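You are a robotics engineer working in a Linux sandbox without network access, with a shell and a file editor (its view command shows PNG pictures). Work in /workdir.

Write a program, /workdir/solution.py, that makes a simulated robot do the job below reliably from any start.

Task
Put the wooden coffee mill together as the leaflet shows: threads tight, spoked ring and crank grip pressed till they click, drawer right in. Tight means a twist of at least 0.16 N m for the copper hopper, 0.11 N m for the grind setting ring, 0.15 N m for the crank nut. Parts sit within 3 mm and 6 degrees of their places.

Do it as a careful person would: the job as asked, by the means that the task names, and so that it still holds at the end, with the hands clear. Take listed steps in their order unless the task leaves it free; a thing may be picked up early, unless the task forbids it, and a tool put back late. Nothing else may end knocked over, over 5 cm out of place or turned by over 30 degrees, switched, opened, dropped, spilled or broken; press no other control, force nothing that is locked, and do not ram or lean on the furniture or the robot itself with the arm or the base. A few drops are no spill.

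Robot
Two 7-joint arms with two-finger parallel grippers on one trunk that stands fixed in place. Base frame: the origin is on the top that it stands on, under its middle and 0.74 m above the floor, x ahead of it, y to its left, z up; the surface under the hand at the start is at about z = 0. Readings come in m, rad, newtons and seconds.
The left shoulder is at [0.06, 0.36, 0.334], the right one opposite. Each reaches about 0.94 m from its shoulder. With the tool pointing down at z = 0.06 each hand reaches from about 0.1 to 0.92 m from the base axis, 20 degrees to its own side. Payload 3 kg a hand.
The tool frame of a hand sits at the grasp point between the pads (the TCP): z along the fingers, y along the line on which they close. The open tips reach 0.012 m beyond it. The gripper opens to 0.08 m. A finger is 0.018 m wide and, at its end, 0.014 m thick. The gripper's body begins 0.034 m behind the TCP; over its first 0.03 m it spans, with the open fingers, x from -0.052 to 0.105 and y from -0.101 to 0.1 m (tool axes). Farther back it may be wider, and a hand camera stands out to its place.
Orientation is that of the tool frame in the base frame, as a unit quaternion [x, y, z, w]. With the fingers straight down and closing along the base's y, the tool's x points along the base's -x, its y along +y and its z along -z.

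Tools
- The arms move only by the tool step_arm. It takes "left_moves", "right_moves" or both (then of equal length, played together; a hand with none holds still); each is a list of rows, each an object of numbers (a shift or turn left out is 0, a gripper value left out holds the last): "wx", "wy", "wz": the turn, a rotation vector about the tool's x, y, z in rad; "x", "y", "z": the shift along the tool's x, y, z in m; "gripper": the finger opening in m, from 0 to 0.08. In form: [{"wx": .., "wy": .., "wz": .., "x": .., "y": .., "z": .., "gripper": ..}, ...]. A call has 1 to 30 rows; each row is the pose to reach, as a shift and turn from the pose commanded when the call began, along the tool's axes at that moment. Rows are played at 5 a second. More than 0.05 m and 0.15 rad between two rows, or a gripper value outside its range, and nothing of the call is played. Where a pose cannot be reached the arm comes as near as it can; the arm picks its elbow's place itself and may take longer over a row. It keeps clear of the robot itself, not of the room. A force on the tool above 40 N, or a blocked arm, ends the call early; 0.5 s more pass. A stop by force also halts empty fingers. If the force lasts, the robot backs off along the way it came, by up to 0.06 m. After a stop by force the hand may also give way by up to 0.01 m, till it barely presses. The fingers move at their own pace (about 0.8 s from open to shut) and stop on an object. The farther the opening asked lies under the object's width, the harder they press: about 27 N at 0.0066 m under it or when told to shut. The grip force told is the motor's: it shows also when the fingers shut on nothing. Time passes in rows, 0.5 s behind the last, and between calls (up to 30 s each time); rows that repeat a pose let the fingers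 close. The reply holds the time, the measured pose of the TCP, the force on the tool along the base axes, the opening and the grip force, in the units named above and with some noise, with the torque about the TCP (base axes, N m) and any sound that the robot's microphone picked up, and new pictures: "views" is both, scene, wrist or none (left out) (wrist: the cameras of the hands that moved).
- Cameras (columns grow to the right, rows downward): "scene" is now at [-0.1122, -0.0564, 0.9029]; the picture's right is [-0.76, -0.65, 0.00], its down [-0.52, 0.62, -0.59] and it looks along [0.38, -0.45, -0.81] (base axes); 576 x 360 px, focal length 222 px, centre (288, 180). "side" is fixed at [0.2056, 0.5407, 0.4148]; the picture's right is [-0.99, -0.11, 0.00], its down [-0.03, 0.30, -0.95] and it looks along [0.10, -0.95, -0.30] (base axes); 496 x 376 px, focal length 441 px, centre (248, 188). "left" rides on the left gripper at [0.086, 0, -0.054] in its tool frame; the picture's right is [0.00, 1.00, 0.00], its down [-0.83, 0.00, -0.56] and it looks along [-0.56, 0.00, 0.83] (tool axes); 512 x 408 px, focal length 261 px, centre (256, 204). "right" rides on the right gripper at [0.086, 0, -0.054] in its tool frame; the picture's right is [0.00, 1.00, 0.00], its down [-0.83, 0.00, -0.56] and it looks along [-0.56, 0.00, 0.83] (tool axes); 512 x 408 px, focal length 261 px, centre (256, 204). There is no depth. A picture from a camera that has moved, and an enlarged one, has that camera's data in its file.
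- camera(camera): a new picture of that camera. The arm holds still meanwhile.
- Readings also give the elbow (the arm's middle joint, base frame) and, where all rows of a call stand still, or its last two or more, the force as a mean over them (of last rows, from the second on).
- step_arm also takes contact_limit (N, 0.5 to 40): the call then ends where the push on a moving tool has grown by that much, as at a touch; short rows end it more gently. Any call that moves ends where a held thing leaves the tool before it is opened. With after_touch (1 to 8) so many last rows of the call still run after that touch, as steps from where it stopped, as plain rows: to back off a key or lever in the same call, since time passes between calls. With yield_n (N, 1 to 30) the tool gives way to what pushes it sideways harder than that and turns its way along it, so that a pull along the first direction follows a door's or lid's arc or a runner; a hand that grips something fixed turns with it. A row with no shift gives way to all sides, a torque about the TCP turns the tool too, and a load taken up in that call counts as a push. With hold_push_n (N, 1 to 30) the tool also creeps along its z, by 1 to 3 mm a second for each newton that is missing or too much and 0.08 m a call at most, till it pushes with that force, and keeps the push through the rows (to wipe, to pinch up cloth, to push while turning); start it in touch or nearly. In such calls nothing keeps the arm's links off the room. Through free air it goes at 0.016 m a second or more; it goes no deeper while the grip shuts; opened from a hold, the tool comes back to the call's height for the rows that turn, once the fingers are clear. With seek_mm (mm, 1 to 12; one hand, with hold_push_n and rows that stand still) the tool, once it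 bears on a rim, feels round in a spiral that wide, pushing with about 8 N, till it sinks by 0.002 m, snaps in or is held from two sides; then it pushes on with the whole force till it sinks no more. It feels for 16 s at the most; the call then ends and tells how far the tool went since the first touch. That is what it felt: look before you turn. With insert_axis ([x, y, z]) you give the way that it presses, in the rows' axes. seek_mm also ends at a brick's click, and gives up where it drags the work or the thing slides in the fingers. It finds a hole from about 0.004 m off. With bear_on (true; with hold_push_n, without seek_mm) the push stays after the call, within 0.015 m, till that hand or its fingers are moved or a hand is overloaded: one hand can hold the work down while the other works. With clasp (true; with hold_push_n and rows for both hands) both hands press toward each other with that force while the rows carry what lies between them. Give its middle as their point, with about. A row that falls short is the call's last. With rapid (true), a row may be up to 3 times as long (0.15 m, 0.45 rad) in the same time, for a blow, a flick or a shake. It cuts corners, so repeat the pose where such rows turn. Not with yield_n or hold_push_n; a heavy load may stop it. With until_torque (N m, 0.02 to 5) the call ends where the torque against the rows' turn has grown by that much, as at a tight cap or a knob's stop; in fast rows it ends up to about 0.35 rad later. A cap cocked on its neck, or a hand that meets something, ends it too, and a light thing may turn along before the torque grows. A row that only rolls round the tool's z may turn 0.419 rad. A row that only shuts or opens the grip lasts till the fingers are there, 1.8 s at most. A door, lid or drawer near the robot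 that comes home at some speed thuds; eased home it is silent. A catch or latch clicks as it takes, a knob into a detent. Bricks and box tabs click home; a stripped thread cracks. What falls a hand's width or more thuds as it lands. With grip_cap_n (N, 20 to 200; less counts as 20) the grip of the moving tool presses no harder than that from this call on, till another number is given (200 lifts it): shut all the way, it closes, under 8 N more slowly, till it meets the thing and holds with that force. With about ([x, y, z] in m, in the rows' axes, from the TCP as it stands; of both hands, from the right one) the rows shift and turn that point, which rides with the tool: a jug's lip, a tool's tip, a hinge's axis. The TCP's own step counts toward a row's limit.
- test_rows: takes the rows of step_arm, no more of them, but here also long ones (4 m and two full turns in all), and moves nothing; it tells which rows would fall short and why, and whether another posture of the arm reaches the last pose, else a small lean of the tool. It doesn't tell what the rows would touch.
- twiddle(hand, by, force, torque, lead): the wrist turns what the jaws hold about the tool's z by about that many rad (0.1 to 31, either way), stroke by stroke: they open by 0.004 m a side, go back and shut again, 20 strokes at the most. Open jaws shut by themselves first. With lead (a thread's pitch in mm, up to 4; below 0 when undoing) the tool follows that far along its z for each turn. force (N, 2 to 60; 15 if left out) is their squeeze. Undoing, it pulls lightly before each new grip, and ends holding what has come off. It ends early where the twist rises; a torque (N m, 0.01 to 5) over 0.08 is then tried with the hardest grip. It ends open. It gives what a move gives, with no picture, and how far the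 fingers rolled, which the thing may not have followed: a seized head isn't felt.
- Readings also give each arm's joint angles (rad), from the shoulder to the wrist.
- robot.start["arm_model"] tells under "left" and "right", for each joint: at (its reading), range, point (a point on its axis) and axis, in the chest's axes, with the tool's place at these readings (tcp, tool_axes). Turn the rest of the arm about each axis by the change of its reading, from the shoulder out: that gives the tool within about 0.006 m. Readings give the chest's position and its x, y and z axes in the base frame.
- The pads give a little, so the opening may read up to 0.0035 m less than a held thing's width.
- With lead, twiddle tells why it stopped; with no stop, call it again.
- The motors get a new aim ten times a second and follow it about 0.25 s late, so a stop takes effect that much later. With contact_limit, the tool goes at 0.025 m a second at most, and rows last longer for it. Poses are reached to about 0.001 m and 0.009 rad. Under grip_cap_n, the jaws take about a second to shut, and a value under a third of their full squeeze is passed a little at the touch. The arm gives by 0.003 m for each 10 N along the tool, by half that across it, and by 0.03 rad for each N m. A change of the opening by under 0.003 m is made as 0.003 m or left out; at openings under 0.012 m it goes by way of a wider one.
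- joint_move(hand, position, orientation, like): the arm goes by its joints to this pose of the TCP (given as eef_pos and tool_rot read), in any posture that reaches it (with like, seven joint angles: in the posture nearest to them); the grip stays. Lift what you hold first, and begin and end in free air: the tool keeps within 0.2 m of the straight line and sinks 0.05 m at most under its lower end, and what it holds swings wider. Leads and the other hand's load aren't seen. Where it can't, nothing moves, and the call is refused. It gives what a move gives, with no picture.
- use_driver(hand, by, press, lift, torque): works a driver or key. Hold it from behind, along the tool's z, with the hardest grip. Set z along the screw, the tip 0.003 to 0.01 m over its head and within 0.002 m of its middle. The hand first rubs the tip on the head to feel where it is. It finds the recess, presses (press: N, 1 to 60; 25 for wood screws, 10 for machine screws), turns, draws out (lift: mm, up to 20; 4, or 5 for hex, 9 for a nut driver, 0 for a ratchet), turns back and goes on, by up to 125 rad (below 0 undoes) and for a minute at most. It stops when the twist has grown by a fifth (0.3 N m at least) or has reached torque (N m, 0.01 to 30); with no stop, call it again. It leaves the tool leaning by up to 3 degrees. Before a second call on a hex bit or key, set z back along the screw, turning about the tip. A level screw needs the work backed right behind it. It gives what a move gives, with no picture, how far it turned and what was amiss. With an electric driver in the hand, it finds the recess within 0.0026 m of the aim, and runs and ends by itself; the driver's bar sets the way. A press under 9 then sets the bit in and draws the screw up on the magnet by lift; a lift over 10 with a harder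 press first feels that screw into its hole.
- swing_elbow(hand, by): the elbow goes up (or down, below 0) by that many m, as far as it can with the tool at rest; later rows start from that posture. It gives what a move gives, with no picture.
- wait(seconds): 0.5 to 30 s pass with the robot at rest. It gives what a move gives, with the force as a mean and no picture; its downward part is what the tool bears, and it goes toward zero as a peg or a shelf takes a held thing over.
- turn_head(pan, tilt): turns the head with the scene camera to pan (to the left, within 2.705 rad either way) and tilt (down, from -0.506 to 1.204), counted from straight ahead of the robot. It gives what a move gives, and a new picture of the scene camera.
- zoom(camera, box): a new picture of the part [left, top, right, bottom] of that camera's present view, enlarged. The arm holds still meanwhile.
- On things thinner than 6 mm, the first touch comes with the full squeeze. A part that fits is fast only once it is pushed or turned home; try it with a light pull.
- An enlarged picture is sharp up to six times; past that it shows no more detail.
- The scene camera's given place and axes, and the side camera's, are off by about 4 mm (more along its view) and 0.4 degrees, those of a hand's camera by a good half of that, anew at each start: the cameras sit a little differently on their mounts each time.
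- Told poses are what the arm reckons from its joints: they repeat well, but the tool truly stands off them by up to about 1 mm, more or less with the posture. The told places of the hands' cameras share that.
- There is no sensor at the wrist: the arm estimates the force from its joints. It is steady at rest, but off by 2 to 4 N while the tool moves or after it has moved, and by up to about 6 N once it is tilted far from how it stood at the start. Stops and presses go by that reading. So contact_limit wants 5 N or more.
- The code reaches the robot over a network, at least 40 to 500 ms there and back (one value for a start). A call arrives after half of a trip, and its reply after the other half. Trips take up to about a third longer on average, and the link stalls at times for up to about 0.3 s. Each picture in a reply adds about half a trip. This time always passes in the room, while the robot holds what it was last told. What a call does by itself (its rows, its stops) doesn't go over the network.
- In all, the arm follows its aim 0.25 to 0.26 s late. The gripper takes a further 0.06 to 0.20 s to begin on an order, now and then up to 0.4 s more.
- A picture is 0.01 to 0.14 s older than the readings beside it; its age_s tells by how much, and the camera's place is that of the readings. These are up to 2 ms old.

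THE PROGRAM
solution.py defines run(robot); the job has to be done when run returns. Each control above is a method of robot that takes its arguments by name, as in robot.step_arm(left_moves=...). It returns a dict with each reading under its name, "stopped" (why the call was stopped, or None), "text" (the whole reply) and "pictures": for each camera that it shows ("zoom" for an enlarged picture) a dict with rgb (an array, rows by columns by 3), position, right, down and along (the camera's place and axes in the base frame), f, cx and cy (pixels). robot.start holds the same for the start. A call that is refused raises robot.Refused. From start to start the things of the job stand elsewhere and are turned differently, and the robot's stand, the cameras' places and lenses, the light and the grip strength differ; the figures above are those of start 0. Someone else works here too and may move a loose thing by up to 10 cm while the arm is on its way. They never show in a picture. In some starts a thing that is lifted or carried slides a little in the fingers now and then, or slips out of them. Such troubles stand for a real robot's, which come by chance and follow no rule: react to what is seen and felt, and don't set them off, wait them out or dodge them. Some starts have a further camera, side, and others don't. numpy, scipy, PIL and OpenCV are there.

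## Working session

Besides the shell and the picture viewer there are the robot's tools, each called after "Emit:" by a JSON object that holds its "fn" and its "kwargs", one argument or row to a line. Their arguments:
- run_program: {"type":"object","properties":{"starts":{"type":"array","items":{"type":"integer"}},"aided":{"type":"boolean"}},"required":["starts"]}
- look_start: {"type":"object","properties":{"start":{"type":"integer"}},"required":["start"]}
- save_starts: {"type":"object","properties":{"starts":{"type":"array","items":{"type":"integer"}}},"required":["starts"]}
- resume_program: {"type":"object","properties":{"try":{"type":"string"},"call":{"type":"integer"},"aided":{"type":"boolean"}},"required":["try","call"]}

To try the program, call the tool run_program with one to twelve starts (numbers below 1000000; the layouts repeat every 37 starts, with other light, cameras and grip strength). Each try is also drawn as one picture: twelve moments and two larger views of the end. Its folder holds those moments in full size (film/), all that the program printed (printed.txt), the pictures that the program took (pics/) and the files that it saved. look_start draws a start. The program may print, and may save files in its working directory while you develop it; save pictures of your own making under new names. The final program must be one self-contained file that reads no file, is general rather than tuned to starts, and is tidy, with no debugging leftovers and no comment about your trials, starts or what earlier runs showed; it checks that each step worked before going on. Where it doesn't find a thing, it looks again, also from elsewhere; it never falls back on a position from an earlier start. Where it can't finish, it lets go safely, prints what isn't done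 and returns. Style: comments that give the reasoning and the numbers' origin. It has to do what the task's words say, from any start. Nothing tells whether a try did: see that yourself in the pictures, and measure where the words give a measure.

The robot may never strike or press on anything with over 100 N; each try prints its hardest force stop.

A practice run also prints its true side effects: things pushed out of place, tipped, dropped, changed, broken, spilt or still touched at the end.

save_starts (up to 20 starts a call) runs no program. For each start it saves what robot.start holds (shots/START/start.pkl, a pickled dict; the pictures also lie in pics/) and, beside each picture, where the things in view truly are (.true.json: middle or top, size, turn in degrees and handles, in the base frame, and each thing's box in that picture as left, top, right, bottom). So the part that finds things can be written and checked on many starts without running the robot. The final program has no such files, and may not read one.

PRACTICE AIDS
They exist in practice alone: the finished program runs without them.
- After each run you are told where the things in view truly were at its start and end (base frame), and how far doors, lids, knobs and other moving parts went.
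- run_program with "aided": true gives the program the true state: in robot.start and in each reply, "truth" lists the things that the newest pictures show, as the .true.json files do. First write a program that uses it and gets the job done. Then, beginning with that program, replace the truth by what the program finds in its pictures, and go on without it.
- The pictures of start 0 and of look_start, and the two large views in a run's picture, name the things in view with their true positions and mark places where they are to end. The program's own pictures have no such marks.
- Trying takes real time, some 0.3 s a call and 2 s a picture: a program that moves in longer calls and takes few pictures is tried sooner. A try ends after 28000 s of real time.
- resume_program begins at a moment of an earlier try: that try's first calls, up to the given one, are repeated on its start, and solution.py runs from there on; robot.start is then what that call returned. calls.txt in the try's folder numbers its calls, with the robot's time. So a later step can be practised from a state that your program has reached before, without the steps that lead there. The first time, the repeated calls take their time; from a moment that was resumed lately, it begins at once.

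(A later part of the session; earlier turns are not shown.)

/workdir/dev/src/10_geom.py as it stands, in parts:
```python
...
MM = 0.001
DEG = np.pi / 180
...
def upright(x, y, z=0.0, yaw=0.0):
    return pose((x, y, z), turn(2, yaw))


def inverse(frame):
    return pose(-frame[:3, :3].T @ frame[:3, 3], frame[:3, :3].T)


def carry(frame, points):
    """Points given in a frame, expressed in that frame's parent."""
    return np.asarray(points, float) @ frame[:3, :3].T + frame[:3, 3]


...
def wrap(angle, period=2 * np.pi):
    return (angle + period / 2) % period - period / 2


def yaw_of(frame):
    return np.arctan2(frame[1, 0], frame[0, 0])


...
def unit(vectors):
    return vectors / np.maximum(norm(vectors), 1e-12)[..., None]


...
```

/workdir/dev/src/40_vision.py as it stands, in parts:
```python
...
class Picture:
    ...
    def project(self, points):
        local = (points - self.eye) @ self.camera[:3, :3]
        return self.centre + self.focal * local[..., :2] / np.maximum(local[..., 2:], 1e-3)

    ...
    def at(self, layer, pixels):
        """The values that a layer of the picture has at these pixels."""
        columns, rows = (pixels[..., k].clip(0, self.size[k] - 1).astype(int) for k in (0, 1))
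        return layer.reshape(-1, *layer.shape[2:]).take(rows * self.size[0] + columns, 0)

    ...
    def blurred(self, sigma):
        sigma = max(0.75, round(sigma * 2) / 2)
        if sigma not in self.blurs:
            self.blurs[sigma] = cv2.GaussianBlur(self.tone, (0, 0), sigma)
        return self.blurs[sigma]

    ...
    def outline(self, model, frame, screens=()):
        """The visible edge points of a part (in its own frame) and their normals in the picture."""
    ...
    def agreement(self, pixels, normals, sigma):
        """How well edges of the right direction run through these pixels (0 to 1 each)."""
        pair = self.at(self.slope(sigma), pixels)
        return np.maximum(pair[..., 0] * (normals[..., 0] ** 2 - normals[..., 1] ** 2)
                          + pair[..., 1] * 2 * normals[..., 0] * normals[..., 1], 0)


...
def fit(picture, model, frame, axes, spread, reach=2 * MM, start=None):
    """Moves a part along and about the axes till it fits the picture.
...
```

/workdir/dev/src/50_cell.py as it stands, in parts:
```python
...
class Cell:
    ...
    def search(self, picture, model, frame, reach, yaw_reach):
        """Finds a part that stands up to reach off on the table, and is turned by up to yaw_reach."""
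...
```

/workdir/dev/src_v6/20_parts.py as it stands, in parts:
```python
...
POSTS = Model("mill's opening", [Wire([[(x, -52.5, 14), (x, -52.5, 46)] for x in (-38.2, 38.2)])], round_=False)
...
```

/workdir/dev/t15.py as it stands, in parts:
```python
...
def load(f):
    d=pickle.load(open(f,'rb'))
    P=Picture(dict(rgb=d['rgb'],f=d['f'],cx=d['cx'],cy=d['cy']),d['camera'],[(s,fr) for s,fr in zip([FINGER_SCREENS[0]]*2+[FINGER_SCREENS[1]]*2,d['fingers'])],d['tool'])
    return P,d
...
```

```bash
cd /workdir; cat dev/src/65_survey.py dev/src/50_cell.py
```

```text
# --------------------------------------------------------------------------------------
# Finding the room and the parts: with the head first, then with the hand cameras where the
# robot or a large part was in the way.
# --------------------------------------------------------------------------------------
SURE = 0.66         # merit at which a part counts as found; one in full view gives 0.75 and more
MAYBE = 0.45        # and at which its place is worth a closer look
TILE = np.array([96, 60])       # the head's picture is sharp up to six times
UPSIDE_DOWN = turn(1, np.pi)
TOP_HEAVY = (BUSH, GRIP)        # these fall over by themselves
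SHAFT_IN_HOLDER = 3.5 * MM


def robot_blocks(arms):
    """The robot's own post and the feet of its arms."""
    blocks = [round_block(np.eye(4), 0.05, (0, 0.2)), box_block(np.eye(4), (-0.2, 0.02), (-0.05, 0.05), (0, 0.75))]
    for arm in arms:
        foot = upright(*arm.shoulder[:2])
        blocks += [round_block(foot, 0.075, (0, 0.27)), box_block(foot, (-0.16, 0), (-0.075, 0.075), (0, 0.14)),
                   box_block(foot, (-0.16, 0.045), (-0.095, 0.095), (0, 0.025))]
    return blocks


class Finder(Hands):
    def __init__(self, cell):
        super().__init__(cell)
        self.pans = itertools.cycle((0, -0.15, 0.1))
        self.leaflets = []

    # ---- the room ----
    def unfold(self):
        """Parks the arms before anything is known: each stays within the room that it takes now and at rest."""
        cell = self.cell
        for arm in cell.arms:
            hand = arm.hand_balls(OPEN)
            links, tips = arm.balls(np.array([arm.joints, REST]), hand)
            centres = np.concatenate([links[:, ~UPPER_ARM], tips], 1)
            radii = np.r_[LINK_BALLS[~UPPER_ARM, 3], hand[:, 3]][:, None] + 0.025
            low, high = (centres - radii).min((0, 1)), (centres + radii).max((0, 1))
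            cell.fixtures = robot_blocks(cell.arms) + [
                box_block(np.eye(4), (high[0], 2), (-2, 2), (0, 2)),
                box_block(np.eye(4), (-2, 2), (-2, low[1]), (0, 2)),
                box_block(np.eye(4), (0.15, 2), (-2, 2), (0, min(low[2], SHEET[2][2] * MM)))]
            arm.park()

    def see_room(self, picture):
        """Finds the yellow tape that marks off this workplace, and the leaflets on either side of it."""
        ys = np.arange(-0.45, 0.45, 2 * MM)
        grid = np.stack(np.broadcast_arrays(np.arange(0.15, 0.6, 0.01)[:, None], ys, 0), -1)
        yellow = picture.at(picture.tone[..., 1] - picture.tone[..., 2], picture.project(grid))
        stripe = np.median(yellow[:, 9:-9] - np.maximum(yellow[:, :-18], yellow[:, 18:]), 0)
        stripe = ndimage.uniform_filter1d(stripe, 5)
        if stripe.max() < 0.15:
            raise Trouble("the yellow tape is not in view")
        tape, leaflets = ys[9 + stripe.argmax()], []
        for aside in (-0.29, 0.27):
            frame = upright(0.5, tape + aside)
            frame, _ = best_turn(picture, LEAFLET, frame, frame[:3, 3], np.arange(-10, 11) * DEG, 0.13, 4 * MM)
            frame, share = fit(picture, LEAFLET, frame, frame, [0.01, 0.01, 0, 0, 0, 0.05], 8 * MM)
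            if share < GOOD_FIT:
                raise Trouble("a leaflet is not in view")
            leaflets.append(frame)
        self.furnish(tape, leaflets)

    def furnish(self, tape, leaflets):
        """Sets up what must not be touched. The distances were measured in pictures of the bench."""
        cell = self.cell
        self.leaflets = leaflets
        # From where the tape passes the neighbour's leaflet: walls, two cups, the rest of their kit.
        mark = upright(leaflets[1][0, 3], tape)
        cell.tape, cell.wall, cell.front = tape, tape - 0.705, mark[0, 3] + 0.195
        cell.fixtures = robot_blocks(cell.arms) + [
            box_block(mark, (-2, 2), (-2, -0.705), (0, 2)), box_block(mark, (0.195, 2), (-2, 2), (0, 2)),
            round_block(mark @ upright(-0.09, 0.083), 0.048, (0, 0.067)),
            round_block(mark @ upright(-0.22, 0.072), 0.052, (0, 0.072)),
            box_block(mark, (-0.36, 0.2), (0.13, 0.75), (0, 0.075)),
            box_block(mark, (-0.13, 0.2), (0.2, 0.75), (0, 0.16))]
        for frame in leaflets:
            cell.fixtures += [box_block(frame @ pose(rot=turn(1, 30 * DEG)), (-0.003, 0.03), (-0.21, 0.21), (0, 0.31)),
                              box_block(frame, (0, 0.2), (-0.21, 0.21), (0, 0.005))]

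    # ---- the parts ----
    @property
    def area(self):
        return [(0.0, self.cell.front - 0.01), (self.cell.wall + 0.01, self.cell.tape + 0.13)]

    def missing(self):
        return [self.cell.things[model] for model in MATERIALS if self.cell.things[model].frame is None]

    def overview(self):
        """One sharp picture of the workplace, put together from enlarged ones of the head camera."""
        cell = self.cell
        for arm in cell.arms:
            arm.park()
        shot = cell.call("turn_head", pan=next(self.pans), tilt=1.1)["pictures"]["scene"]
        whole = Picture(shot, shifted(told_camera(shot), cell.head_error))
        if cell.tape is None:
            self.see_room(whole)
        corners = whole.project(np.array(list(itertools.product(*self.area, [0]))))
        counts = np.minimum(np.ceil(np.ptp(corners, axis=0) / TILE), whole.size // TILE).astype(int)
        first = np.clip(corners.min(0), 0, whole.size - counts * TILE).astype(int)
        tiles = [[cell.call("zoom", camera="scene", box=[int(n) for n in (u, v, u + TILE[0], v + TILE[1])])
                  ["pictures"]["zoom"] for u in first[0] + TILE[0] * np.arange(counts[0])]
                 for v in first[1] + TILE[1] * np.arange(counts[1])]
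        rgb = np.vstack([np.hstack([tile["rgb"] for tile in row]) for row in tiles])
        return Picture(dict(tiles[0][0], rgb=rgb), whole.camera)

    def scan(self, picture, viewer):
        """Makes a picture ready to be searched; viewer is the arm whose camera took it, if any."""
        cell, balls = self.cell, []
        for arm in cell.arms:
            hand = arm.hand_balls(arm.width)
            if arm is viewer:
                hand = hand[len(HAND_BALLS):]
            links, tips = arm.balls(arm.joints, hand)
            balls += [np.c_[tips, hand[:, 3] + 5 * MM], np.c_[links, LINK_BALLS[:, 3]]]
        blocks = [(frame, half, radius) for frame, half, radius in cell.fixtures if half[2] < 0.2]
        blocks += [block for thing in cell.standing() for block in thing.blocks]
        return Scan(picture, np.vstack(balls), blocks, self.area, cell.tape)

    def find_in(self, scan, thing, viewer):
        """The best (pose, merit) that a scan gives for a part."""
        model, holder = thing.model, self.cell.things[HOLDER]
        if model is SHAFT:
            options = [scan.find(SHAFT, [SHAFT.on_side])] if thing.upset else []
            if holder.frame is not None:
                frame = holder.frame @ pose((0, 0, SHAFT_IN_HOLDER))
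                thing.hint = frame[:3, 3] if thing.hint is None else thing.hint
                near = scan.picture.around(carry(frame, SHAFT.middle), 1.4 * SHAFT.size)
                options.append(fit(near, SHAFT, frame, frame, [2 * MM, 2 * MM, 0, DEG, DEG, 0]))
            return best_fit(options)
        rots = [np.eye(3)]
        if model.round and (thing.upset or model in TOP_HEAVY):
            # Burr and spacer are the same either way up.
            rots += [model.on_side] + [UPSIDE_DOWN] * (model not in (BURR, SPACER))
        if model is CRANK and thing.upset:
            rots += [turn(0, np.pi / 2), turn(0, -np.pi / 2)]
        frame, merit = scan.find(model, rots)
        if viewer and merit > MAYBE and (len(rots) > 1 or model.round and merit < SURE):
            # From afar a fallen part looks much like a standing one.
            closer = self.cell.look(viewer, carry(frame, model.middle), model.size + 0.05)
            return self.scan(closer, viewer).find(model, rots)
        return frame, merit

    def search_in(self, picture, viewer=None):
        """Looks for the missing parts in a picture; gives its scan."""
        scan = self.scan(picture, viewer)
        for thing in self.missing():
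            frame, merit = self.find_in(scan, thing, viewer)
            # A small shape also fits on a corner of a large thing that is not found yet.
            if merit > SURE + 0.07 * (self.missing()[0].model.size > max(thing.model.size, 0.1)):
                thing.frame = frame
                scan.cover(thing.blocks)
                picture.screens += [(solid, frame) for solid in thing.model.solids]
            elif merit > MAYBE:
                thing.hint = carry(frame, thing.model.middle)
        for model in TOP_HEAVY if viewer is None else []:
            thing = self.cell.things[model]
            if thing in self.cell.loose():
                thing.lose(thing.middle)
        return scan

    def search_table(self, scan=None):
        """Takes the hand cameras over the table till nothing is missing; scan is one already made."""
        cell = self.cell
        places = np.array(list(itertools.product(*(np.arange(low, high, 0.02) for low, high in self.area), [0.01])))
        places = places[Blocks(cell.fixtures).distance(places) > 0.015]
        for distance in (0.3, 0.24):
            unseen, tried = places if scan is None else places[~scan.sees(places)], []
            while self.missing():
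                # First where a part was lost or glimpsed, else where the most is left to be seen.
                hints = [np.r_[thing.hint[:2], 0.01] for thing in self.missing() if thing.hint is not None]
                hints = [hint for hint in hints if all(norm(hint - point) > 0.04 for point in tried)]
                unseen = unseen[cell.blocks().distance(unseen) > 0.009]
                if hints:
                    point = hints[0]
                elif len(unseen):
                    point = unseen[cKDTree(unseen).query_ball_point(unseen, 0.1, return_length=True).argmax()]
                else:
                    break
                unseen, tried = unseen[norm(unseen - point) > 0.03], tried + [point]
                arm = self.face(point, distance, cell.arms, self.clear_headings(point))
                if arm:
                    unseen = unseen[~self.search_in(cell.look(arm, point, distance), arm).sees(unseen)]
            # The second round takes nothing for granted: a part may be anywhere, any way up.
            scan = None
            for thing in self.missing():
                thing.upset = True
        if self.missing():
            raise Trouble(f"the {self.missing()[0]} is nowhere to be seen")

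    def clear_headings(self, point):
        """The headings along which a hand camera has nothing between itself and a point."""
        back = -hand_rot(0) @ self.cell.mount[self.cell.right][:3, 2]
        lines = point + np.arange(0.02, 0.3, 0.01)[:, None, None] * (turn(2, YAWS) @ back)
        room = np.minimum(self.cell.blocks().distance(lines).min(0), 0.02)
        return YAWS[room >= min(room.max(), 0.012) - 0.005]

    def open_sides(self, picture, quarters):
        """Of these quarter turns of the mill, those that a picture leaves possible for its opening."""
        unseen = []
        for quarter in quarters:
            frame = self.cell.mill.frame @ upright(0, 0, 0, quarter * np.pi / 2)
            own, normals = picture.outline(POSTS, frame)
            if len(own) < 20 or unit(carry(inverse(frame), picture.eye) - POSTS.middle)[1] > -0.25:
                unseen.append(quarter)
            elif picture.agreement(picture.project(carry(frame, own)), normals, 1.5).mean() > 0.5:
                return [quarter]
        return unseen

    def see_opening(self):
        """Looks at the mill's sides till the open one is known; from above all four are alike."""
        cell = self.cell
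        ahead = yaw_of(cell.mill.frame) + np.pi / 2
        quarters = sorted(range(4), key=lambda quarter: -np.cos(ahead + quarter * np.pi / 2))
        for quarter in list(quarters):
            if quarter in quarters and len(quarters) > 1:
                headings = ahead + np.array([0, -25, 25, -45, 45]) * DEG + quarter * np.pi / 2
                arm = self.face(cell.mill.middle, 0.21, cell.arms, headings)
                if arm:
                    quarters = self.open_sides(self.see_mill(arm), quarters)
        if len(quarters) != 1:
            raise Trouble("the mill's opening is not seen")
        cell.set_mill(cell.mill.frame @ upright(0, 0, 0, quarters[0] * np.pi / 2))

    def survey(self):
        cell = self.cell
        if cell.tape is None:
            self.unfold()
        scan = self.search_in(self.overview())
        for arm in cell.arms:
            cell.calibrate(arm)
        if cell.mill.frame is not None and not cell.head_error.any():
            # The head's camera is off by up to a centimetre at the table; a hand's tells by how much.
            by_head = cell.mill.frame
            self.inspect(cell.arms)
            cell.head_error = (cell.mill.frame - by_head)[:3, 3] * (1, 1, 0)
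            for thing in cell.standing([cell.mill]):
                thing.frame = shifted(thing.frame, cell.head_error)
            self.furnish(cell.tape + cell.head_error[1], [shifted(frame, cell.head_error) for frame in self.leaflets])
        self.search_table(scan)
        self.see_opening()

    def survey_again(self):
        """Forgets where the loose things were and finds them anew; someone may have moved any of them."""
        cell = self.cell
        picture = self.overview()
        for reach, yaw_reach in ((0.015, 4 * DEG), (0.11, 40 * DEG)):
            frame, share = cell.search(picture, cell.assembly(), cell.mill.frame, reach, yaw_reach)
            if share > SURE:
                cell.set_mill(frame)
                break
        for thing in cell.standing(cell.fitted):
            thing.lose(thing.middle, thing.lies or thing.upset)
        self.search_table(self.search_in(picture))


# --------------------------------------------------------------------------------------
# The cell: the robot, its hand cameras, and what is known of the room.
# --------------------------------------------------------------------------------------
# What a finger hides, with y counted from its pad's face: the pad and the knuckle.
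FINGER_SCREENS = [Brick((-9, 9), (-0.3, 15), (-6.2, 11.2)), Brick((-11, 11), (7, 28), (-40, -6))]
# Four sharp edges of the black pad on the open finger at +y and at -y, measured in enlarged pictures.
PAD_EDGES = np.array([[(8.5, 50.1, -3), (8.5, 50.1, 8.6)], [(8.5, 43.8, 10.04), (8.5, 48.8, 10.04)],
                      [(6, 48.7, -5.7), (-7, 48.7, -5.7)], [(-8.5, 42.8, -5.7), (-8.5, 47.8, -5.7)]])
PADS = [Model("pad", [Wire(PAD_EDGES * (1, side, 1))], round_=False) for side in (1, -1)]
# A hand camera is off by a good half of 4 mm (more along its view) and 0.4 degrees.
CAMERA_SPREAD = [2.5 * MM, 2.5 * MM, 5 * MM] + [0.25 * DEG] * 3
ARM_ERROR = 0.3 * MM        # how far the tool's told height is off, as measured by touch
GOOD_FIT = 0.55             # share of an outline that has to lie on edges; right fits give 0.7 up


def told_camera(shot):
    u, _, v = np.linalg.svd(np.c_[shot["right"], shot["down"], shot["along"]])
    return pose(shot["position"], u @ v)


class Cell:
    def __init__(self, robot):
        self.robot, self.reply = robot, robot.start
        self.arms = self.left, self.right = Arm(self, "left"), Arm(self, "right")
        self.things = {model: Thing(model) for model in (
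            MILL, HOLDER, DRAWER, BURR, SHAFT, HOPPER, SPOKED, BUSH, SETTING, SPACER, CRANK, NUT, GRIP)}
        self.mill = self.things[MILL]
        self.fitted = {self.mill: np.eye(4)}      # what is on the mill, with its pose there
        self.lens = {arm: robot.start["pictures"][arm.side] for arm in self.arms}
        self.mount = {arm: inverse(arm.tool) @ told_camera(self.lens[arm]) for arm in self.arms}
        self.head_error = np.zeros(3)
        self.fixtures = []
        self.tape = self.wall = self.front = None     # y of the tape and the side wall, x of the front wall
        self.settled = True       # whether the last readings were taken at rest
        self.open_catches = 0     # how many were put on or heard to spring open, and have not clicked since

    def call(self, name, **arguments):
        reply = getattr(self.robot, name)(**arguments)
        if "left_eef_pos" in reply:
            self.reply, self.settled = reply, name == "wait"
        heard = " ".join(re.findall(r"heard: (.*)", reply["text"]))
        for sound in re.findall("pop|snap|click", heard):
            self.open_catches = max(self.open_catches + (1 if sound == "pop" else -1), 0)
        return reply

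    @property
    def floor(self):
        """The height that a travelling hand keeps: over the hopper, and over whatever is not found yet."""
        return max([0.06] + [thing.model.height + 0.01 for thing in self.things.values() if thing.frame is None])

    def standing(self, without=()):
        """The things whose place is known and which are in no hand."""
        return [thing for thing in self.things.values() if thing.frame is not None
                and thing not in without and all(thing is not arm.load for arm in self.arms)]

    def loose(self):
        """The parts that may be put elsewhere; the shaft stands only in its holder."""
        return [thing for thing in self.standing(self.fitted)
                if thing.model is not HOLDER and (thing.model is not SHAFT or thing.lies)]

    def blocks(self):
        return Blocks([box_block(np.eye(4), (-1, 2), (-2, 2), (-1, 0))] + self.fixtures
                      + [block for thing in self.standing() for block in thing.blocks])

    @contextlib.contextmanager
    def avoiding(self, blocks):
        """Counts further blocks as fixtures for a while."""
        fixtures, self.fixtures = self.fixtures, self.fixtures + blocks
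        try:
            yield
        finally:
            self.fixtures = fixtures

    def gaps(self, balls, things):
        """Room between balls (x, y, z, radius) and each of these things, and the fixtures (None)."""
        owned = [(None, block) for block in self.fixtures] + [(t, block) for t in things for block in t.blocks]
        apart = (Blocks([block for _, block in owned]).distances(balls[:, :3]) - balls[:, 3:]).min(0)
        gaps = {}
        for (owner, _), gap in zip(owned, apart):
            gaps[owner] = min(gap, gaps.get(owner, np.inf))
        return gaps

    def set_mill(self, frame):
        for thing, on_mill in self.fitted.items():
            thing.frame = frame @ on_mill

    def assembly(self):
        return joined("mill", [(thing.model, on_mill) for thing, on_mill in self.fitted.items()])

    # ---- hand cameras ----
    def look(self, arm, point, size):
        """An enlarged picture from a hand camera that spans size round a point.

        The camera's told place does not keep to the hand as that rolls, so it is reckoned from the tool's."""
        if not self.settled:
            self.call("wait", seconds=0.5)
        tool = arm.tool
        whole = Picture(self.lens[arm], tool @ self.mount[arm])
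        half = whole.size / 2 * np.clip(size / whole.pixel_size(point) / whole.size[1], 1 / 6, 1)
        middle = np.clip(whole.project(point), half, whole.size - half)
        box = np.r_[middle - half, middle + half].round().astype(int).tolist()
        shot = self.call("zoom", camera=arm.side, box=box)["pictures"]["zoom"]
        fingers = [(solid, tool @ upright(0, 0, 0, side) @ pose((0, arm.width / 2, 0)))
                   for solid in FINGER_SCREENS for side in (0, np.pi)]
        return Picture(shot, whole.camera, fingers, tool)

    def screen(self, picture, subjects, arm):
        """Lets the other things hide what lies behind them in a picture."""
        others = [(thing.model, thing.frame) for thing in self.standing(subjects)]
        if arm.load is not None and arm.load not in subjects:
            others.append((arm.load.model, picture.tool @ arm.in_hand))
        picture.screens = picture.fingers + [
            (solid, frame) for model, frame in others for solid in model.solids
            if picture.shows(picture.project(carry(frame, model.skin))).any()]

    def calibrate(self, arm):
        """Finds how the camera truly sits on the hand, from the pads of the open fingers.

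        That makes it exact where it counts: at the fingers and just beyond them."""
        arm.fingers(OPEN)
        sightings, seen = [], []
        for pad in PADS:
            picture = self.look(arm, carry(arm.tool, pad.middle), 0.042)
            picture.screens = []
            sightings.append((picture, pad))
            seen.append(best_shift(picture, pad, picture.tool, picture.camera[:3, :2].T, 10 * MM, 0.5 * MM)[0])

        def place(numbers):
            back = inverse(nudged(np.eye(4), np.eye(4), numbers))
            return [picture.camera @ back @ inverse(picture.camera) @ picture.tool for picture, _ in sightings]

        def misses(scaled):
            pixels = [picture.project(carry(frame, pad.skin[::9])) - picture.project(carry(found, pad.skin[::9]))
                      for (picture, pad), frame, found in zip(sightings, place(scaled * CAMERA_SPREAD), seen)]
            return np.r_[np.vstack(pixels).ravel() / 3, scaled]

        # The first guess comes from the two pads singly, the last from all their edges together.
        guess = least_squares(misses, np.zeros(6)).x * CAMERA_SPREAD
        numbers, share = adjust(sightings, place, CAMERA_SPREAD, (1.5 * MM, 0.8 * MM, 0.4 * MM), guess)
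        if share < GOOD_FIT:
            raise Trouble(f"the {arm.side} camera does not show the fingers as it should")
        self.mount[arm] = self.mount[arm] @ nudged(np.eye(4), np.eye(4), numbers)

    def search(self, picture, model, frame, reach, yaw_reach):
        """Finds a part that stands up to reach off on the table, and is turned by up to yaw_reach."""
        middle = carry(frame, model.middle)
        step = np.clip(reach / 12, 0.8 * MM, 2.5 * MM)
        turns = int(yaw_reach * model.size / 2 / (1.5 * step))
        yaws = np.arange(-turns, turns + 1) * yaw_reach / max(turns, 1)
        frame = best_turn(picture, model, frame, middle, yaws, reach, step)[0]
        # The two edges of a thin wall can trap the fit one edge too near or too far.
        ahead = 3 * MM * unit(picture.camera[:3, 2] * (1, 1, 0))
        starts = [shifted(frame, k * ahead) for k in ((0, 1, -1) if model is DRAWER else (0,))]
        return best_fit(fit(picture, model, start, pose(carry(start, model.middle)),
                            [3 * MM, 3 * MM, ARM_ERROR, 0, 0, min(yaw_reach, 0.1)], max(1.5 * step, 1.5 * MM))
                        for start in starts)
```

```bash
cd /workdir; ls runs/044_start36 | head -30; grep -n "POSTS" -B2 -A8 dev/src/20_parts.py; cat dev/t15.py | head -40; python3 dev/tile.py 3 runs/044_start36/fit007_*.jpg runs/044_start36/fit008_*.jpg runs/044_start2/fit009_*.jpg runs/044_start2/fit010_*.jpg runs/044_start2/fit011_*.jpg runs/044_start2/fit012_*.jpg
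```

```text
calls.txt
film
film.png
fit001.pkl
fit001_c4.jpg
fit002.pkl
fit002_c4.jpg
fit003.pkl
fit003_c13.jpg
fit004.pkl
fit004_c25.jpg
fit005.pkl
fit005_c34.jpg
fit006.pkl
fit006_c39.jpg
fit007.pkl
fit007_c45.jpg
fit008.pkl
fit008_c52.jpg
fit009.pkl
fit009_c56.jpg
fit010.pkl
fit010_c64.jpg
fit011.pkl
fit011_c64.jpg
fit012.pkl
fit012_c72.jpg
fit013.pkl
fit013_c72.jpg
fit014.pkl
122-LEAFLET = Model("leaflet", [Wire(list(zip(SHEET, SHEET[1:] + SHEET[:1])))], round_=False)
123-# The inner edges of the posts beside the mill's opening.
124:POSTS = Model("mill's opening", [Wire([[(x, -52.5, 14), (x, -52.5, 46)] for x in (-38.2, 38.2)])], round_=False)
125-
126-# Tints against the table, measured in pictures: hue and its spread in degrees, and least strength.
127-STEEL, BEECH, WALNUT, COPPER = (-135, 20, 0.075), (22, 20, 0.045), (39, 15, 0.09), (26, 13, 0.13)
128-GREEN, ROSEWOOD, BRASS = (178, 20, 0.3), (-15, 30, 0.07), (62, 16, 0.1)
129-GLARE, BLACK = "glare", "black"
130-# Large parts are looked for first.
131-MATERIALS = {MILL: (STEEL, WALNUT, BRASS, GLARE), HOLDER: (BEECH,), DRAWER: (BEECH, ROSEWOOD, BRASS),
132-             SHAFT: (STEEL, GLARE, BLACK), HOPPER: (COPPER, GLARE), SPOKED: (STEEL,), CRANK: (STEEL, GLARE),
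from lib import *
import glob,collections
def load(f):
    d=pickle.load(open(f,'rb'))
    P=Picture(dict(rgb=d['rgb'],f=d['f'],cx=d['cx'],cy=d['cy']),d['camera'],[(s,fr) for s,fr in zip([FINGER_SCREENS[0]]*2+[FINGER_SCREENS[1]]*2,d['fingers'])],d['tool'])
    return P,d
if __name__=='__main__':
  for run in sorted(glob.glob('/workdir/runs/042_start*')):
    if not os.path.exists(run+'/printed.txt'): continue
    log=open(run+'/printed.txt').read(); res=collections.defaultdict(list)
    for m in re.finditer(r'fit(\d+) (mill|drawer|copper hopper) at .*share (\S+) ERR \[(.*?)\] along (\S+) side ([lr])',log):
        P,d=load(f'{run}/fit{m[1]}.pkl'); fr=d['items'][0][1]; model={'mill':MILL,'drawer':DRAWER,'copper hopper':HOPPER}[m[2]]
        if float(m[3])<.75 or fr[2,3]>.01: continue
        n,share=adjust([(P,model)],lambda n:[nudged(fr,fr,n)],[5*MM,5*MM,5*MM,0,0,.02*(not model.round)],(1.5*MM,.7*MM,.4*MM))
        f=nudged(fr,fr,n); mid=carry(f,model.middle); s=mid-P.eye
        k=f[2,3]/s[2]   # excess share of distance
        back=mid-k*s; e=np.array(m[4].split(),float)+(back-carry(fr,model.middle))[:2]*1e3
        res[m[6],m[2][:4]].append((k*norm(s)*1e3,norm(s)*1e3,e@unit(P.camera[:2,2]),share))
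    for k,v in sorted(res.items()): v=np.array(v); print(run[-7:],k,len(v),'excess %.1f±%.1f mm at %.0f; along with z=0: %.1f±%.1f share %.2f'%(v[:,0].mean(),v[:,0].std(),v[:,1].mean(),v[:,2].mean(),v[:,2].std(),v[:,3].mean()))
```

View /workdir/dev/o.png

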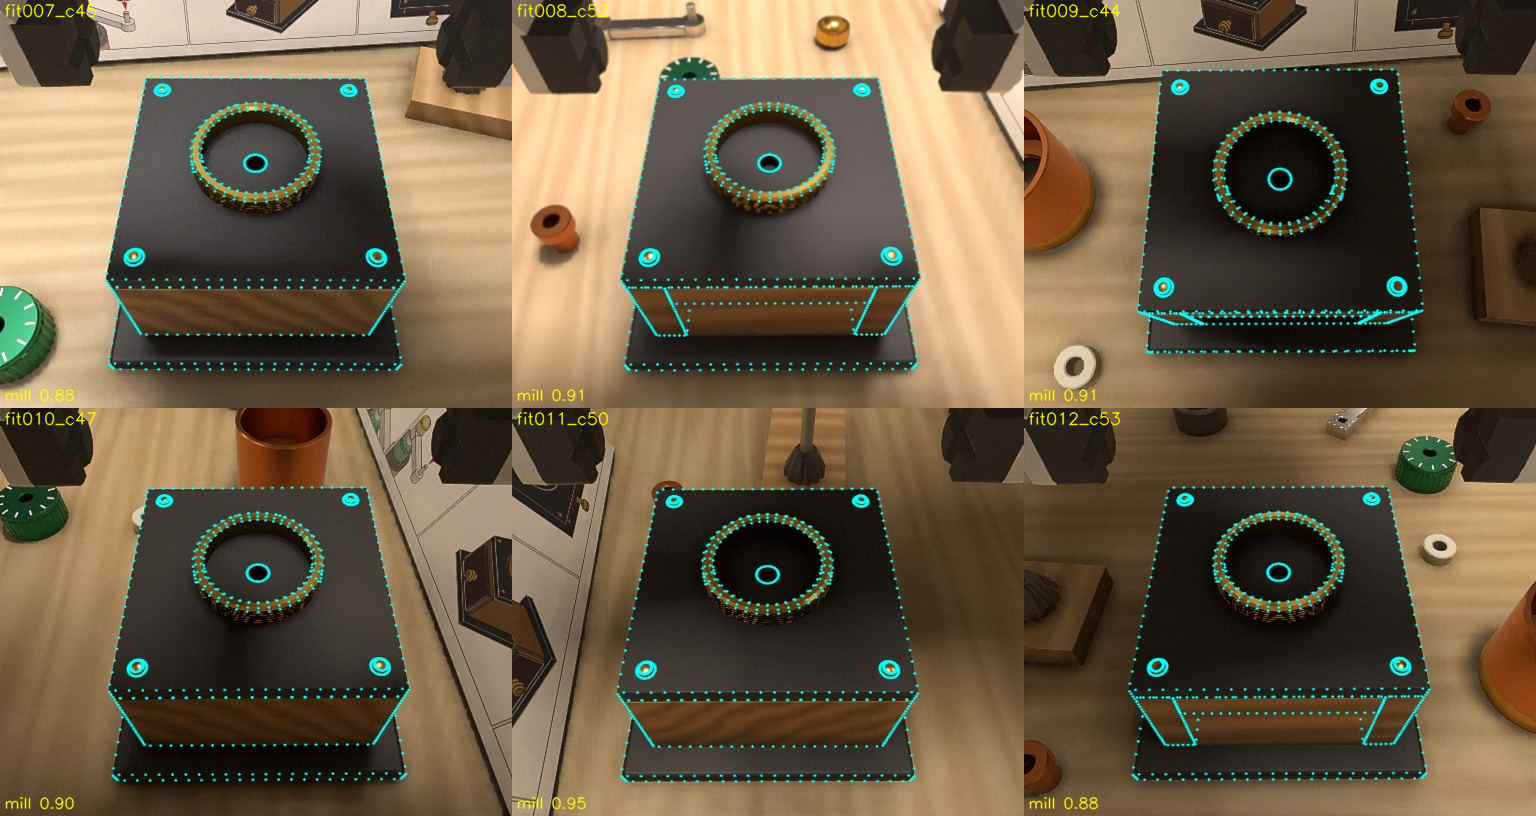

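```bash
cd /workdir; cat dev/src/40_vision.py; sed -n 1,60p dev/src/20_parts.py | grep -n "MILL" -A16 | head -50; cat dev/x10.py
```

```text
# --------------------------------------------------------------------------------------
# Seeing. There is no depth, so a part is placed by laying its shape's edges on the edges
# in the picture.
# --------------------------------------------------------------------------------------
class Picture:
    def __init__(self, shot, camera, fingers=(), tool=None):
        self.rgb = shot["rgb"]
        self.focal, self.centre = shot["f"], np.array([shot["cx"], shot["cy"]])
        self.camera = camera        # pose: x right, y down, z along the view
        self.fingers = list(fingers)
        self.screens = list(fingers)    # (solid, pose) pairs known to stand in the view
        self.tool = tool
        self.size = np.array(self.rgb.shape[1::-1])
        self.blind = np.zeros(self.rgb.shape[:2], bool)     # where the robot is in the way
        self.blurs, self.slopes = {}, {}

    def tone(self):
        """In logarithms an edge is as strong in shade as in light; the 30 tames dark grain."""
        return np.log(self.rgb + np.float32(30))

    @property
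    def eye(self):
        return self.camera[:3, 3]

    def project(self, points):
        local = (points - self.eye) @ self.camera[:3, :3]
        return self.centre + self.focal * local[..., :2] / np.maximum(local[..., 2:], 1e-3)

    def rays(self, pixels):
        local = np.concatenate([(pixels - self.centre) / self.focal, np.ones(pixels.shape[:-1] + (1,))], -1)
        return unit(local @ self.camera[:3, :3].T)

    def at(self, layer, pixels):
        """The values that a layer of the picture has at these pixels."""
        columns, rows = (pixels[..., k].clip(0, self.size[k] - 1).astype(int) for k in (0, 1))
        return layer.reshape(-1, *layer.shape[2:]).take(rows * self.size[0] + columns, 0)

    def motion(self, points, shifts):
        """How the points' pixels move when the points move by small shifts."""
        return (self.project(points + shifts * 1e-5) - self.project(points)) * 1e5

    def shows(self, pixels, border=2):
        inside = abs(pixels - self.size / 2) < self.size / 2 - border
        return inside[..., 0] & inside[..., 1] & ~self.at(self.blind, pixels)

    def pixel_size(self, point):
        return (point - self.eye) @ self.camera[:3, 2] / self.focal

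    def around(self, point, size):
        """The part of the picture that spans size round a point; a small picture is filtered faster."""
        middle, half = np.clip(self.project(point), 0, self.size), size / 2 / abs(self.pixel_size(point))
        (left, top), (right, bottom) = np.clip([middle - half, middle + half], 0, self.size).astype(int)
        cx, cy = self.centre - (left, top)
        part = Picture(dict(rgb=self.rgb[top:bottom, left:right], f=self.focal, cx=cx, cy=cy), self.camera)
        part.screens, part.blind = self.screens, self.blind[top:bottom, left:right].copy()
        return part

    def blurred(self, sigma):
        sigma = max(0.75, round(sigma * 2) / 2)
        if sigma not in self.blurs:
            self.blurs[sigma] = cv2.GaussianBlur(self.tone, (0, 0), sigma)
        return self.blurs[sigma]

    def slope(self, sigma):
        """Per pixel, the edge strength (0 to 1) times the cosine and sine of twice its direction."""
        sigma = max(0.75, round(sigma * 2) / 2)
        if sigma not in self.slopes:
            gx, gy = (cv2.Sobel(self.blurred(sigma), -1, k, 1 - k) * (sigma + 0.7) / 8 for k in (1, 0))
            pair = np.stack([(gx * gx - gy * gy).sum(2), 2 * (gx * gy).sum(2)], -1)
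            power = norm(pair)[..., None]
            self.slopes[sigma] = pair / (power + FAINT_EDGE ** 2)
        return self.slopes[sigma]

    def outline(self, model, frame, screens=()):
        """The visible edge points of a part (in its own frame) and their normals in the picture."""
        found = []
        for solid in model.solids:
            points, directions, outward = solid.edges(carry(inverse(frame @ solid.frame), self.eye))
            rot = solid.frame[:3, :3].T
            found.append((carry(solid.frame, points), directions @ rot, outward @ rot))
        own, directions, outward = (np.vstack(arrays) for arrays in zip(*found))
        points = carry(frame, own)
        keep = self.shows(self.project(points)) & (points[:, 2] > -0.002)
        solids = [(solid, frame) for solid in model.solids] + list(screens) + self.screens
        keep[keep] = ~hidden(self.eye, carry(frame, own + 0.0003 * outward)[keep], solids)
        heading = unit(self.motion(points[keep], unit(directions[keep]) @ frame[:3, :3].T))
        return own[keep], heading[:, ::-1] * (1, -1)

    def nearest_edges(self, pixels, normals, reach):
        """Along each normal: how far off the best edge lies (px), and its strength (0 to 1)."""
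        sigma = reach / 5
        steps = np.linspace(-reach, reach, 21)
        where = (pixels[:, None] + steps[:, None] * normals[:, None] - 0.5).astype(np.float32)
        strip = cv2.remap(self.blurred(sigma), where[..., 0], where[..., 1], cv2.INTER_CUBIC,
                          borderMode=cv2.BORDER_REPLICATE)
        slope = norm(np.gradient(strip, steps, axis=1)) * (max(sigma, 0.75) + 0.7)
        left, middle, right = slope[:, :-2], slope[:, 1:-1], slope[:, 2:]
        appeal = np.where((middle >= left) & (middle > right), np.sqrt(middle), 0)
        best = (appeal * np.exp(-1.5 * (steps[1:-1] / reach) ** 2)).argmax(1)
        rows = np.arange(len(best))
        left, middle, right, appeal = (a[rows, best] for a in (left, middle, right, appeal))
        vertex = np.clip((right - left) / (2 * (2 * middle - left - right) + 1e-9), -1, 1)
        strength = (appeal > 0) * middle ** 2 / (middle ** 2 + FAINT_EDGE ** 2)
        return steps[best + 1] + vertex * (steps[1] - steps[0]), strength

    def agreement(self, pixels, normals, sigma):
        """How well edges of the right direction run through these pixels (0 to 1 each)."""
        pair = self.at(self.slope(sigma), pixels)
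        return np.maximum(pair[..., 0] * (normals[..., 0] ** 2 - normals[..., 1] ** 2)
                          + pair[..., 1] * 2 * normals[..., 0] * normals[..., 1], 0)


FAINT_EDGE = 0.05       # an edge of this slope counts half: well above wood grain and noise
SIZE_ERROR = 0.12 * MM  # how well the models' radii are known
FEW_POINTS = 12         # with less of an outline in view, a part counts as hidden


def nudged(frame, axes, change):
    """The frame after a small shift and turn (six numbers) along and about the given axes."""
    rot = axes[:3, :3]
    return shifted(swung(frame, axes[:3, 3], rot @ change[3:]), rot @ change[:3])


def adjust(sightings, place, spread, reaches, guess=0.0):
    """Finds the numbers that lay the outlines best on the pictures' edges.

    sightings: (picture, model) pairs. place(numbers): the pose for each of them. spread: how
    far from zero each number is expected (0: it is fixed). reaches: how far an edge is
    looked for in each round. Gives the numbers and the share of the outlines that found an edge."""
    spread = np.asarray(spread, float)
    free, numbers = np.flatnonzero(spread), np.zeros(len(spread)) + guess
    for reach in reaches:
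        outlines = [picture.outline(model, frame)
                    for (picture, model), frame in zip(sightings, place(numbers))]
        used = [k for k, (own, _) in enumerate(outlines) if len(own)]
        if not used:
            return numbers, 0.0
        for _ in range(3):
            frames = place(numbers)
            moved = [place(numbers + 1e-5 * np.eye(len(spread))[k]) for k in free]
            rows, gaps, weights, close = [], [], [], []
            for k in used:
                picture, (own, normals) = sightings[k][0], outlines[k]
                pixels = picture.project(carry(frames[k], own))
                grain = picture.pixel_size(carry(frames[k], own.mean(0)))
                span = max(reach / grain, 2.5)
                gap, strength = picture.nearest_edges(pixels, normals, span)
                rows.append(np.array([((picture.project(carry(other[k], own)) - pixels) * normals).sum(1)
                                      for other in moved]).T * 1e5)
                gaps.append(gap)
                # Neighbouring points share their errors, so one counts as good to a quarter
                # of a millimetre or one pixel only.
                weights.append(strength / (1 + (gap / (0.4 * span)) ** 2) ** 2
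                               / max(0.25 * MM / grain, 1) ** 2)
                close.append(strength * (abs(gap) < max(0.35 * MM / grain, 1.2)))
            rows, gaps, weights = np.vstack(rows), np.concatenate(gaps), np.concatenate(weights)
            normal = rows.T @ (rows * weights[:, None]) + np.diag(spread[free] ** -2)
            numbers[free] += np.linalg.solve(normal, rows.T @ (weights * gaps)
                                             - numbers[free] / spread[free] ** 2)
    return numbers, float(np.concatenate(close).mean())


def best_fit(options):
    """Of (pose, score) pairs, the one with the highest score."""
    return max(options, key=lambda option: option[1], default=(None, 0.0))


def best_shift(picture, model, frame, axes, reach, step):
    """Tries shifts on a grid along the given axes; gives the best pose and its score."""
    ticks = np.arange(-int(reach / step), int(reach / step) + 1) * step
    shifts = np.array(list(itertools.product(ticks, repeat=len(axes)))) @ axes
    own, normals = picture.outline(model, frame)
    if len(own) < FEW_POINTS:
        return frame, 0.0
    every = slice(None, None, 1 + len(own) // 250)
    points = carry(frame, own[every])
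    pixels = picture.project(points + shifts[:, None])
    sigma = 0.45 * step / picture.pixel_size(points.mean(0))
    scores = (picture.agreement(pixels, normals[every], sigma) * picture.shows(pixels)).mean(1)
    return shifted(frame, shifts[scores.argmax()]), scores.max()


def best_turn(picture, model, frame, centre, yaws, reach, step):
    """The same for several turns about the upright through a centre, with shifts on the level."""
    return best_fit(best_shift(picture, model, swung(frame, centre, yaw * UP), np.eye(3)[:2], reach, step)
                    for yaw in yaws)


def fit(picture, model, frame, axes, spread, reach=2 * MM, start=None):
    """Moves a part along and about the axes till it fits the picture.

    frame is where it is expected and spread how sure that is; start is a better first guess.
    Gives the pose, and the share of its outline that lies on edges."""
    # A model a tenth of a millimetre too large looks like a part nearer to the camera. A
    # seventh number, a shift along the line of sight, takes that up and is then dropped.
    own = picture.outline(model, frame if start is None else start)[0]
    if len(own) < FEW_POINTS:
        return frame, 0.0
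    sight = carry(frame, own.mean(0)) - picture.eye
    spread = np.r_[spread, SIZE_ERROR / norm(own.std(0))]
    guess = np.zeros(7)
    if start is not None:
        change = inverse(axes) @ start @ inverse(frame) @ axes
        guess[:6] = np.r_[change[:3, 3], rotvec_of(change[:3, :3])]
    numbers, share = adjust([(picture, model)], lambda n: [shifted(nudged(frame, axes, n[:6]), n[6] * sight)],
                            spread, reach * np.array([1, 0.5, 0.25]), guess)
    return nudged(frame, axes, numbers[:6]), share
# unaided whole job with logging
def brief(t): return '%s %s y%.0f t%.0f'%(t.model.name.split()[-1][:6],(t.middle[:2]*1e3).round(0),yaw_of(t.frame)/DEG,tilt_of(t.frame)/DEG)
def quiet(f):
    def g(*a,**k):
        q=getattr(DEV,'quiet',0); DEV.quiet=1; DEV.shares=[]
        try: return f(*a,**k)
        finally: DEV.quiet=q
    return g
_fi=quiet(Finder.find_in)
def find_in(s,scan,thing,viewer):
    f,m=_fi(s,scan,thing,viewer); DEV.found.append('%s %.2f'%(thing.model.name.split()[-1][:5],m)+(' t%.0f'%(tilt_of(f)/DEG) if f is not None and tilt_of(f)>.3 else '')); DEV.items+=[(thing.model,f)]*bool(f is not None and m>.5); return f,m
Finder.find_in=find_in
_si=Finder.search_in
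def search_in(s,P,viewer=None):
    DEV.found=[]; DEV.items=[]; t=time.time(); sc=_si(s,P,viewer); overlay(P,DEV.items,'scan')
    say('scan fit%03d'%DEV.pic,viewer and viewer.side,' '.join(DEV.found),'| missing',[str(t) for t in s.missing()],'%.0fs'%(time.time()-t)); return sc
Finder.search_in=search_in
_sv=Finder.survey
def survey(s):
    _sv(s); say('SURVEY tape %.3f head error'%s.cell.tape,s.cell.head_error*1e3,'; '.join(brief(t) for t in s.cell.standing()))
Finder.survey=survey
_sq=Job.see_square
def see_square(s):
    _sq(s); say('square %.1f'%(s.square/DEG))
Job.see_square=see_square
_sg=Job.see_guide
def see_guide(s,a,seat):
    f=_sg(s,a,seat); (f!=seat).any() and say('  guide',(f-seat)[:3,3]*1e3,'turn %.0f'%(wrap(yaw_of(f)-yaw_of(seat))/DEG)); return f
Job.see_guide=see_guide
_gap=Job.see_gap
def see_gap(s,t,*a):
    g=_gap(s,t,*a); say('GAP',t,'%.1f'%(g*1e3)); return g
Job.see_gap=see_gap
_lo=Job.lower_on
def lower_on(s,t):
    a=_lo(s,t); say('  landed',t,s.foot(a)*1e3); return a
Job.lower_on=lower_on
_ps=Job.persist
def persist(s,step,*a):
    if step!=s.close_catches or s.cell.open_catches: say('=====',step.__name__,*a,'t %.0f'%s.cell.reply['t'],'real %.0f'%(time.time()-DEV.t0))
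    return _ps(s,step,*a)
_c2=Cell.call
def call2(s,name,**k):
    if time.time()-DEV.t0>LIMIT: raise RuntimeError('dev time limit')
    return _c2(s,name,**k)
Cell.call=call2; LIMIT=4300
Job.persist=persist
_fh=Job.free_hands
def free_hands(s):
    s.cell.call('camera',camera='scene')
    for a in s.cell.arms:
        if abs(a.joints-REST).max()>.1: s.cell.call('camera',camera=a.side)
    _fh(s)
Job.free_hands=free_hands
def run(robot):
    DEV.verbose=False
    try: Job(Cell(robot)).run()
    except Exception: traceback.print_exc(file=__import__('sys').stdout,limit=-3)
    say('END real %.0f'%(time.time()-DEV.t0),'cpu %.0f'%time.process_time(),'MB',__import__('resource').getrusage(0).ru_maxrss//1024); print('.'*2400)
```

```bash
cd /workdir; grep -n "^MILL" -A14 dev/src/20_parts.py; cat dev/lib.py | head -20
cat > dev/t21.py <<'E'
from t15 import *
# pictures of the bare mill with its true yaw: which side faces the camera
import json
out=[]
for run in sorted(glob.glob('/workdir/runs/04[0-4]_start*')):
    if not os.path.exists(run+'/printed.txt'): continue
    log=open(run+'/printed.txt').read()
    head=log.split('===== push_drawer')[0]
    good='===== push_drawer' in log
    sv=head.split('SURVEY')
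    if len(sv)<2: continue
    m=re.search(r'body \[.*?\] y(\S+)',sv[1]); yaw=float(m[1])
    if not good: yaw+=180
    for m in re.finditer(r'fit(\d+) mill at .*share (\S+)',sv[0]):
        if float(m[2])<.7: continue
        out.append((f'{run}/fit{m[1]}.pkl',yaw,good))
pickle.dump(out,open('dev/open.pkl','wb')); print(len(out), len({o[0].split('/')[3] for o in out}), [o[0].split('/')[3] for o in out if not o[2]])
E
cd /workdir; PYTHONPATH=dev timeout 100 python3 dev/t21.py
```

```text
68:MILL = Model("mill body", [
69-    Brick((-64.8, 64.8), (-64.8, 64.8), (0, 9.7)), Brick((-52, 52), (-52, 52), (63.5, 70)),
70-    Brick((-52, -38.2), (-52, 52), (10, 63.5)), Brick((38.2, 52), (-52, 52), (10, 63.5)),
71-    Brick((-38.2, 38.2), (-52, 52), (48, 63.5)), Brick((-38.2, 38.2), (40, 52), (10, 48)),
72-    Lathe([(21.4, 70), (25.6, 70)] + lid(21.4, 25.6, 80, 1)),
73-    Lathe([(0, 70), (4.5, 70), (0, 70.05)])]
74-    + [Lathe([(0, 70), (3.3, 70), (2.3, 71.4), (0, 72)], pose((x, y, 0)))
75-       for x, y in itertools.product((-0.0433, 0.0433), repeat=2)],
76-    [box((-65, 65), (-65, 65), (0, 10)), box((-52, 52), (-52, 52), (0, 70)), drum(25.6, (0, 80))], False)
77-DRAWER = Model("drawer", [
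78-    Brick((-37, 37), (-32, 56.5), (0, 4)), Brick((-37, -33.3), (-32, 56.5), (0, 34.7)),
79-    Brick((33.3, 37), (-32, 56.5), (0, 34.7)), Brick((-37, 37), (52.8, 56.5), (0, 34.7)),
80-    Brick((-37, 37), (-32, -28.3), (0, 34.7)), Brick((-44, 44), (-37.7, -32), (0, 44)),
81-    Lathe([(0, 0), (4, 0), (4, 8.2), (9, 11.8), (9, 15.5), (5, 18.9), (0, 19.5)],
82-          pose((0, -0.0377, 0.019), turn(0, np.pi / 2)))],
import os
os.environ['OMP_NUM_THREADS']='1'
import pickle,glob,sys,json,time
sys.path.insert(0,'/workdir/dev')
from tile import tile
for f in sorted(glob.glob('/workdir/dev/src/*.py')): exec(compile(open(f).read(),f,'exec'))
np.set_printoptions(precision=3,suppress=True,linewidth=170)
def campose(p):
    R=np.c_[p['right'],p['down'],p['along']];u,_,v=np.linalg.svd(R);return pose(p['position'],u@v)
def draw(P,items,scale=1,rot=True):
    im=cv2.resize(P.rgb[:,:,::-1],None,fx=scale,fy=scale,interpolation=cv2.INTER_CUBIC)
    for model,frame in items:
        own,n=P.outline(model,frame);uv=P.project(carry(frame,own))
        for u in uv: cv2.circle(im,(int((u[0]*scale-.5)*16),int((u[1]*scale-.5)*16)),13,(255,255,0),-1,cv2.LINE_AA,4)
    return im[::-1,::-1] if rot else im
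MODELS=dict(mill=MILL,drawer=DRAWER,burr=BURR,shaft=SHAFT,holder=HOLDER,hopper=HOPPER,spoked=SPOKED,bush=BUSH,setting=SETTING,spacer=SPACER,crank=CRANK,nut=NUT,grip=GRIP)Traceback (most recent call last):
  File "/workdir/dev/t21.py", line 1, in <module>
    from t15 import *
  File "/workdir/dev/t15.py", line 1, in <module>
    from lib import *
  File "/workdir/dev/lib.py", line 5, in <module>
    from tile import tile
  File "/workdir/dev/tile.py", line 1, in <module>
    import sys,cv2,numpy as np,pickle,os
ModuleNotFoundError: No module named 'cv2'
```

```bash
cd /workdir; timeout 100 python3 dev/t21.py
cat > dev/t22.py <<'E'
from t15 import *
rows=[]; ims=[]
for f,yaw,good in pickle.load(open('dev/open.pkl','rb')):
    P,d=load(f); fr=d['items'][0][1]
    for q in range(4):
        frame=fr@upright(0,0,0,q*np.pi/2)
        face=unit(carry(inverse(frame),P.eye)-POSTS.middle)[1]
        if face>-0.2: continue
        # yaw in the log was quarter-turned at the end
        is_open=abs(wrap(yaw_of(frame)-yaw*DEG))<.5
        xs=np.linspace(-51,51,103); zs=np.linspace(62,11,52)
        g=np.stack(np.broadcast_arrays(xs[None],-52.,zs[:,None]),-1)*MM
        px=P.project(carry(frame,g)); strip=P.at(P.blurred(1),px)
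        own,n=P.outline(POSTS,frame)
        ag=P.agreement(P.project(carry(frame,own)),n,1.5).mean() if len(own) else 0
        rows.append((f,is_open,face,ag,strip))
pickle.dump(rows,open('dev/strips.pkl','wb'))
for op in (1,0):
    ims=[]
    for f,o,face,ag,s in rows:
        if o==op:
            im=np.clip((np.exp(s)-30)*1.5,0,255).astype(np.uint8)[:,:,::-1]; im=cv2.resize(im,(154,78)); im=np.pad(im,((12,0),(0,2),(0,0)))
            cv2.putText(im,'%s %.2f %.2f'%(f.split('/')[3].replace('_start','_'),-face,ag),(0,10),0,.36,(0,255,255),1); ims.append(im)
    print(op,len(ims))
    ims=ims[:60]; ims+=[ims[0]*0]*(-len(ims)%10)
    globals()['A%d'%op]=np.vstack([np.hstack(ims[k:k+10]) for k in range(0,len(ims),10)])
cv2.imwrite('dev/o.png',np.vstack([A1,A1[:20]*0+255,A0]))
E
timeout 200 python3 dev/t22.py
```

```text
68 23 ['044_start2', '044_start2', '044_start2', '044_start2', '044_start2', '044_start26', '044_start26', '044_start26', '044_start26', '044_start26', '044_start36', '044_start36', '044_start36']
1 32
0 30
```

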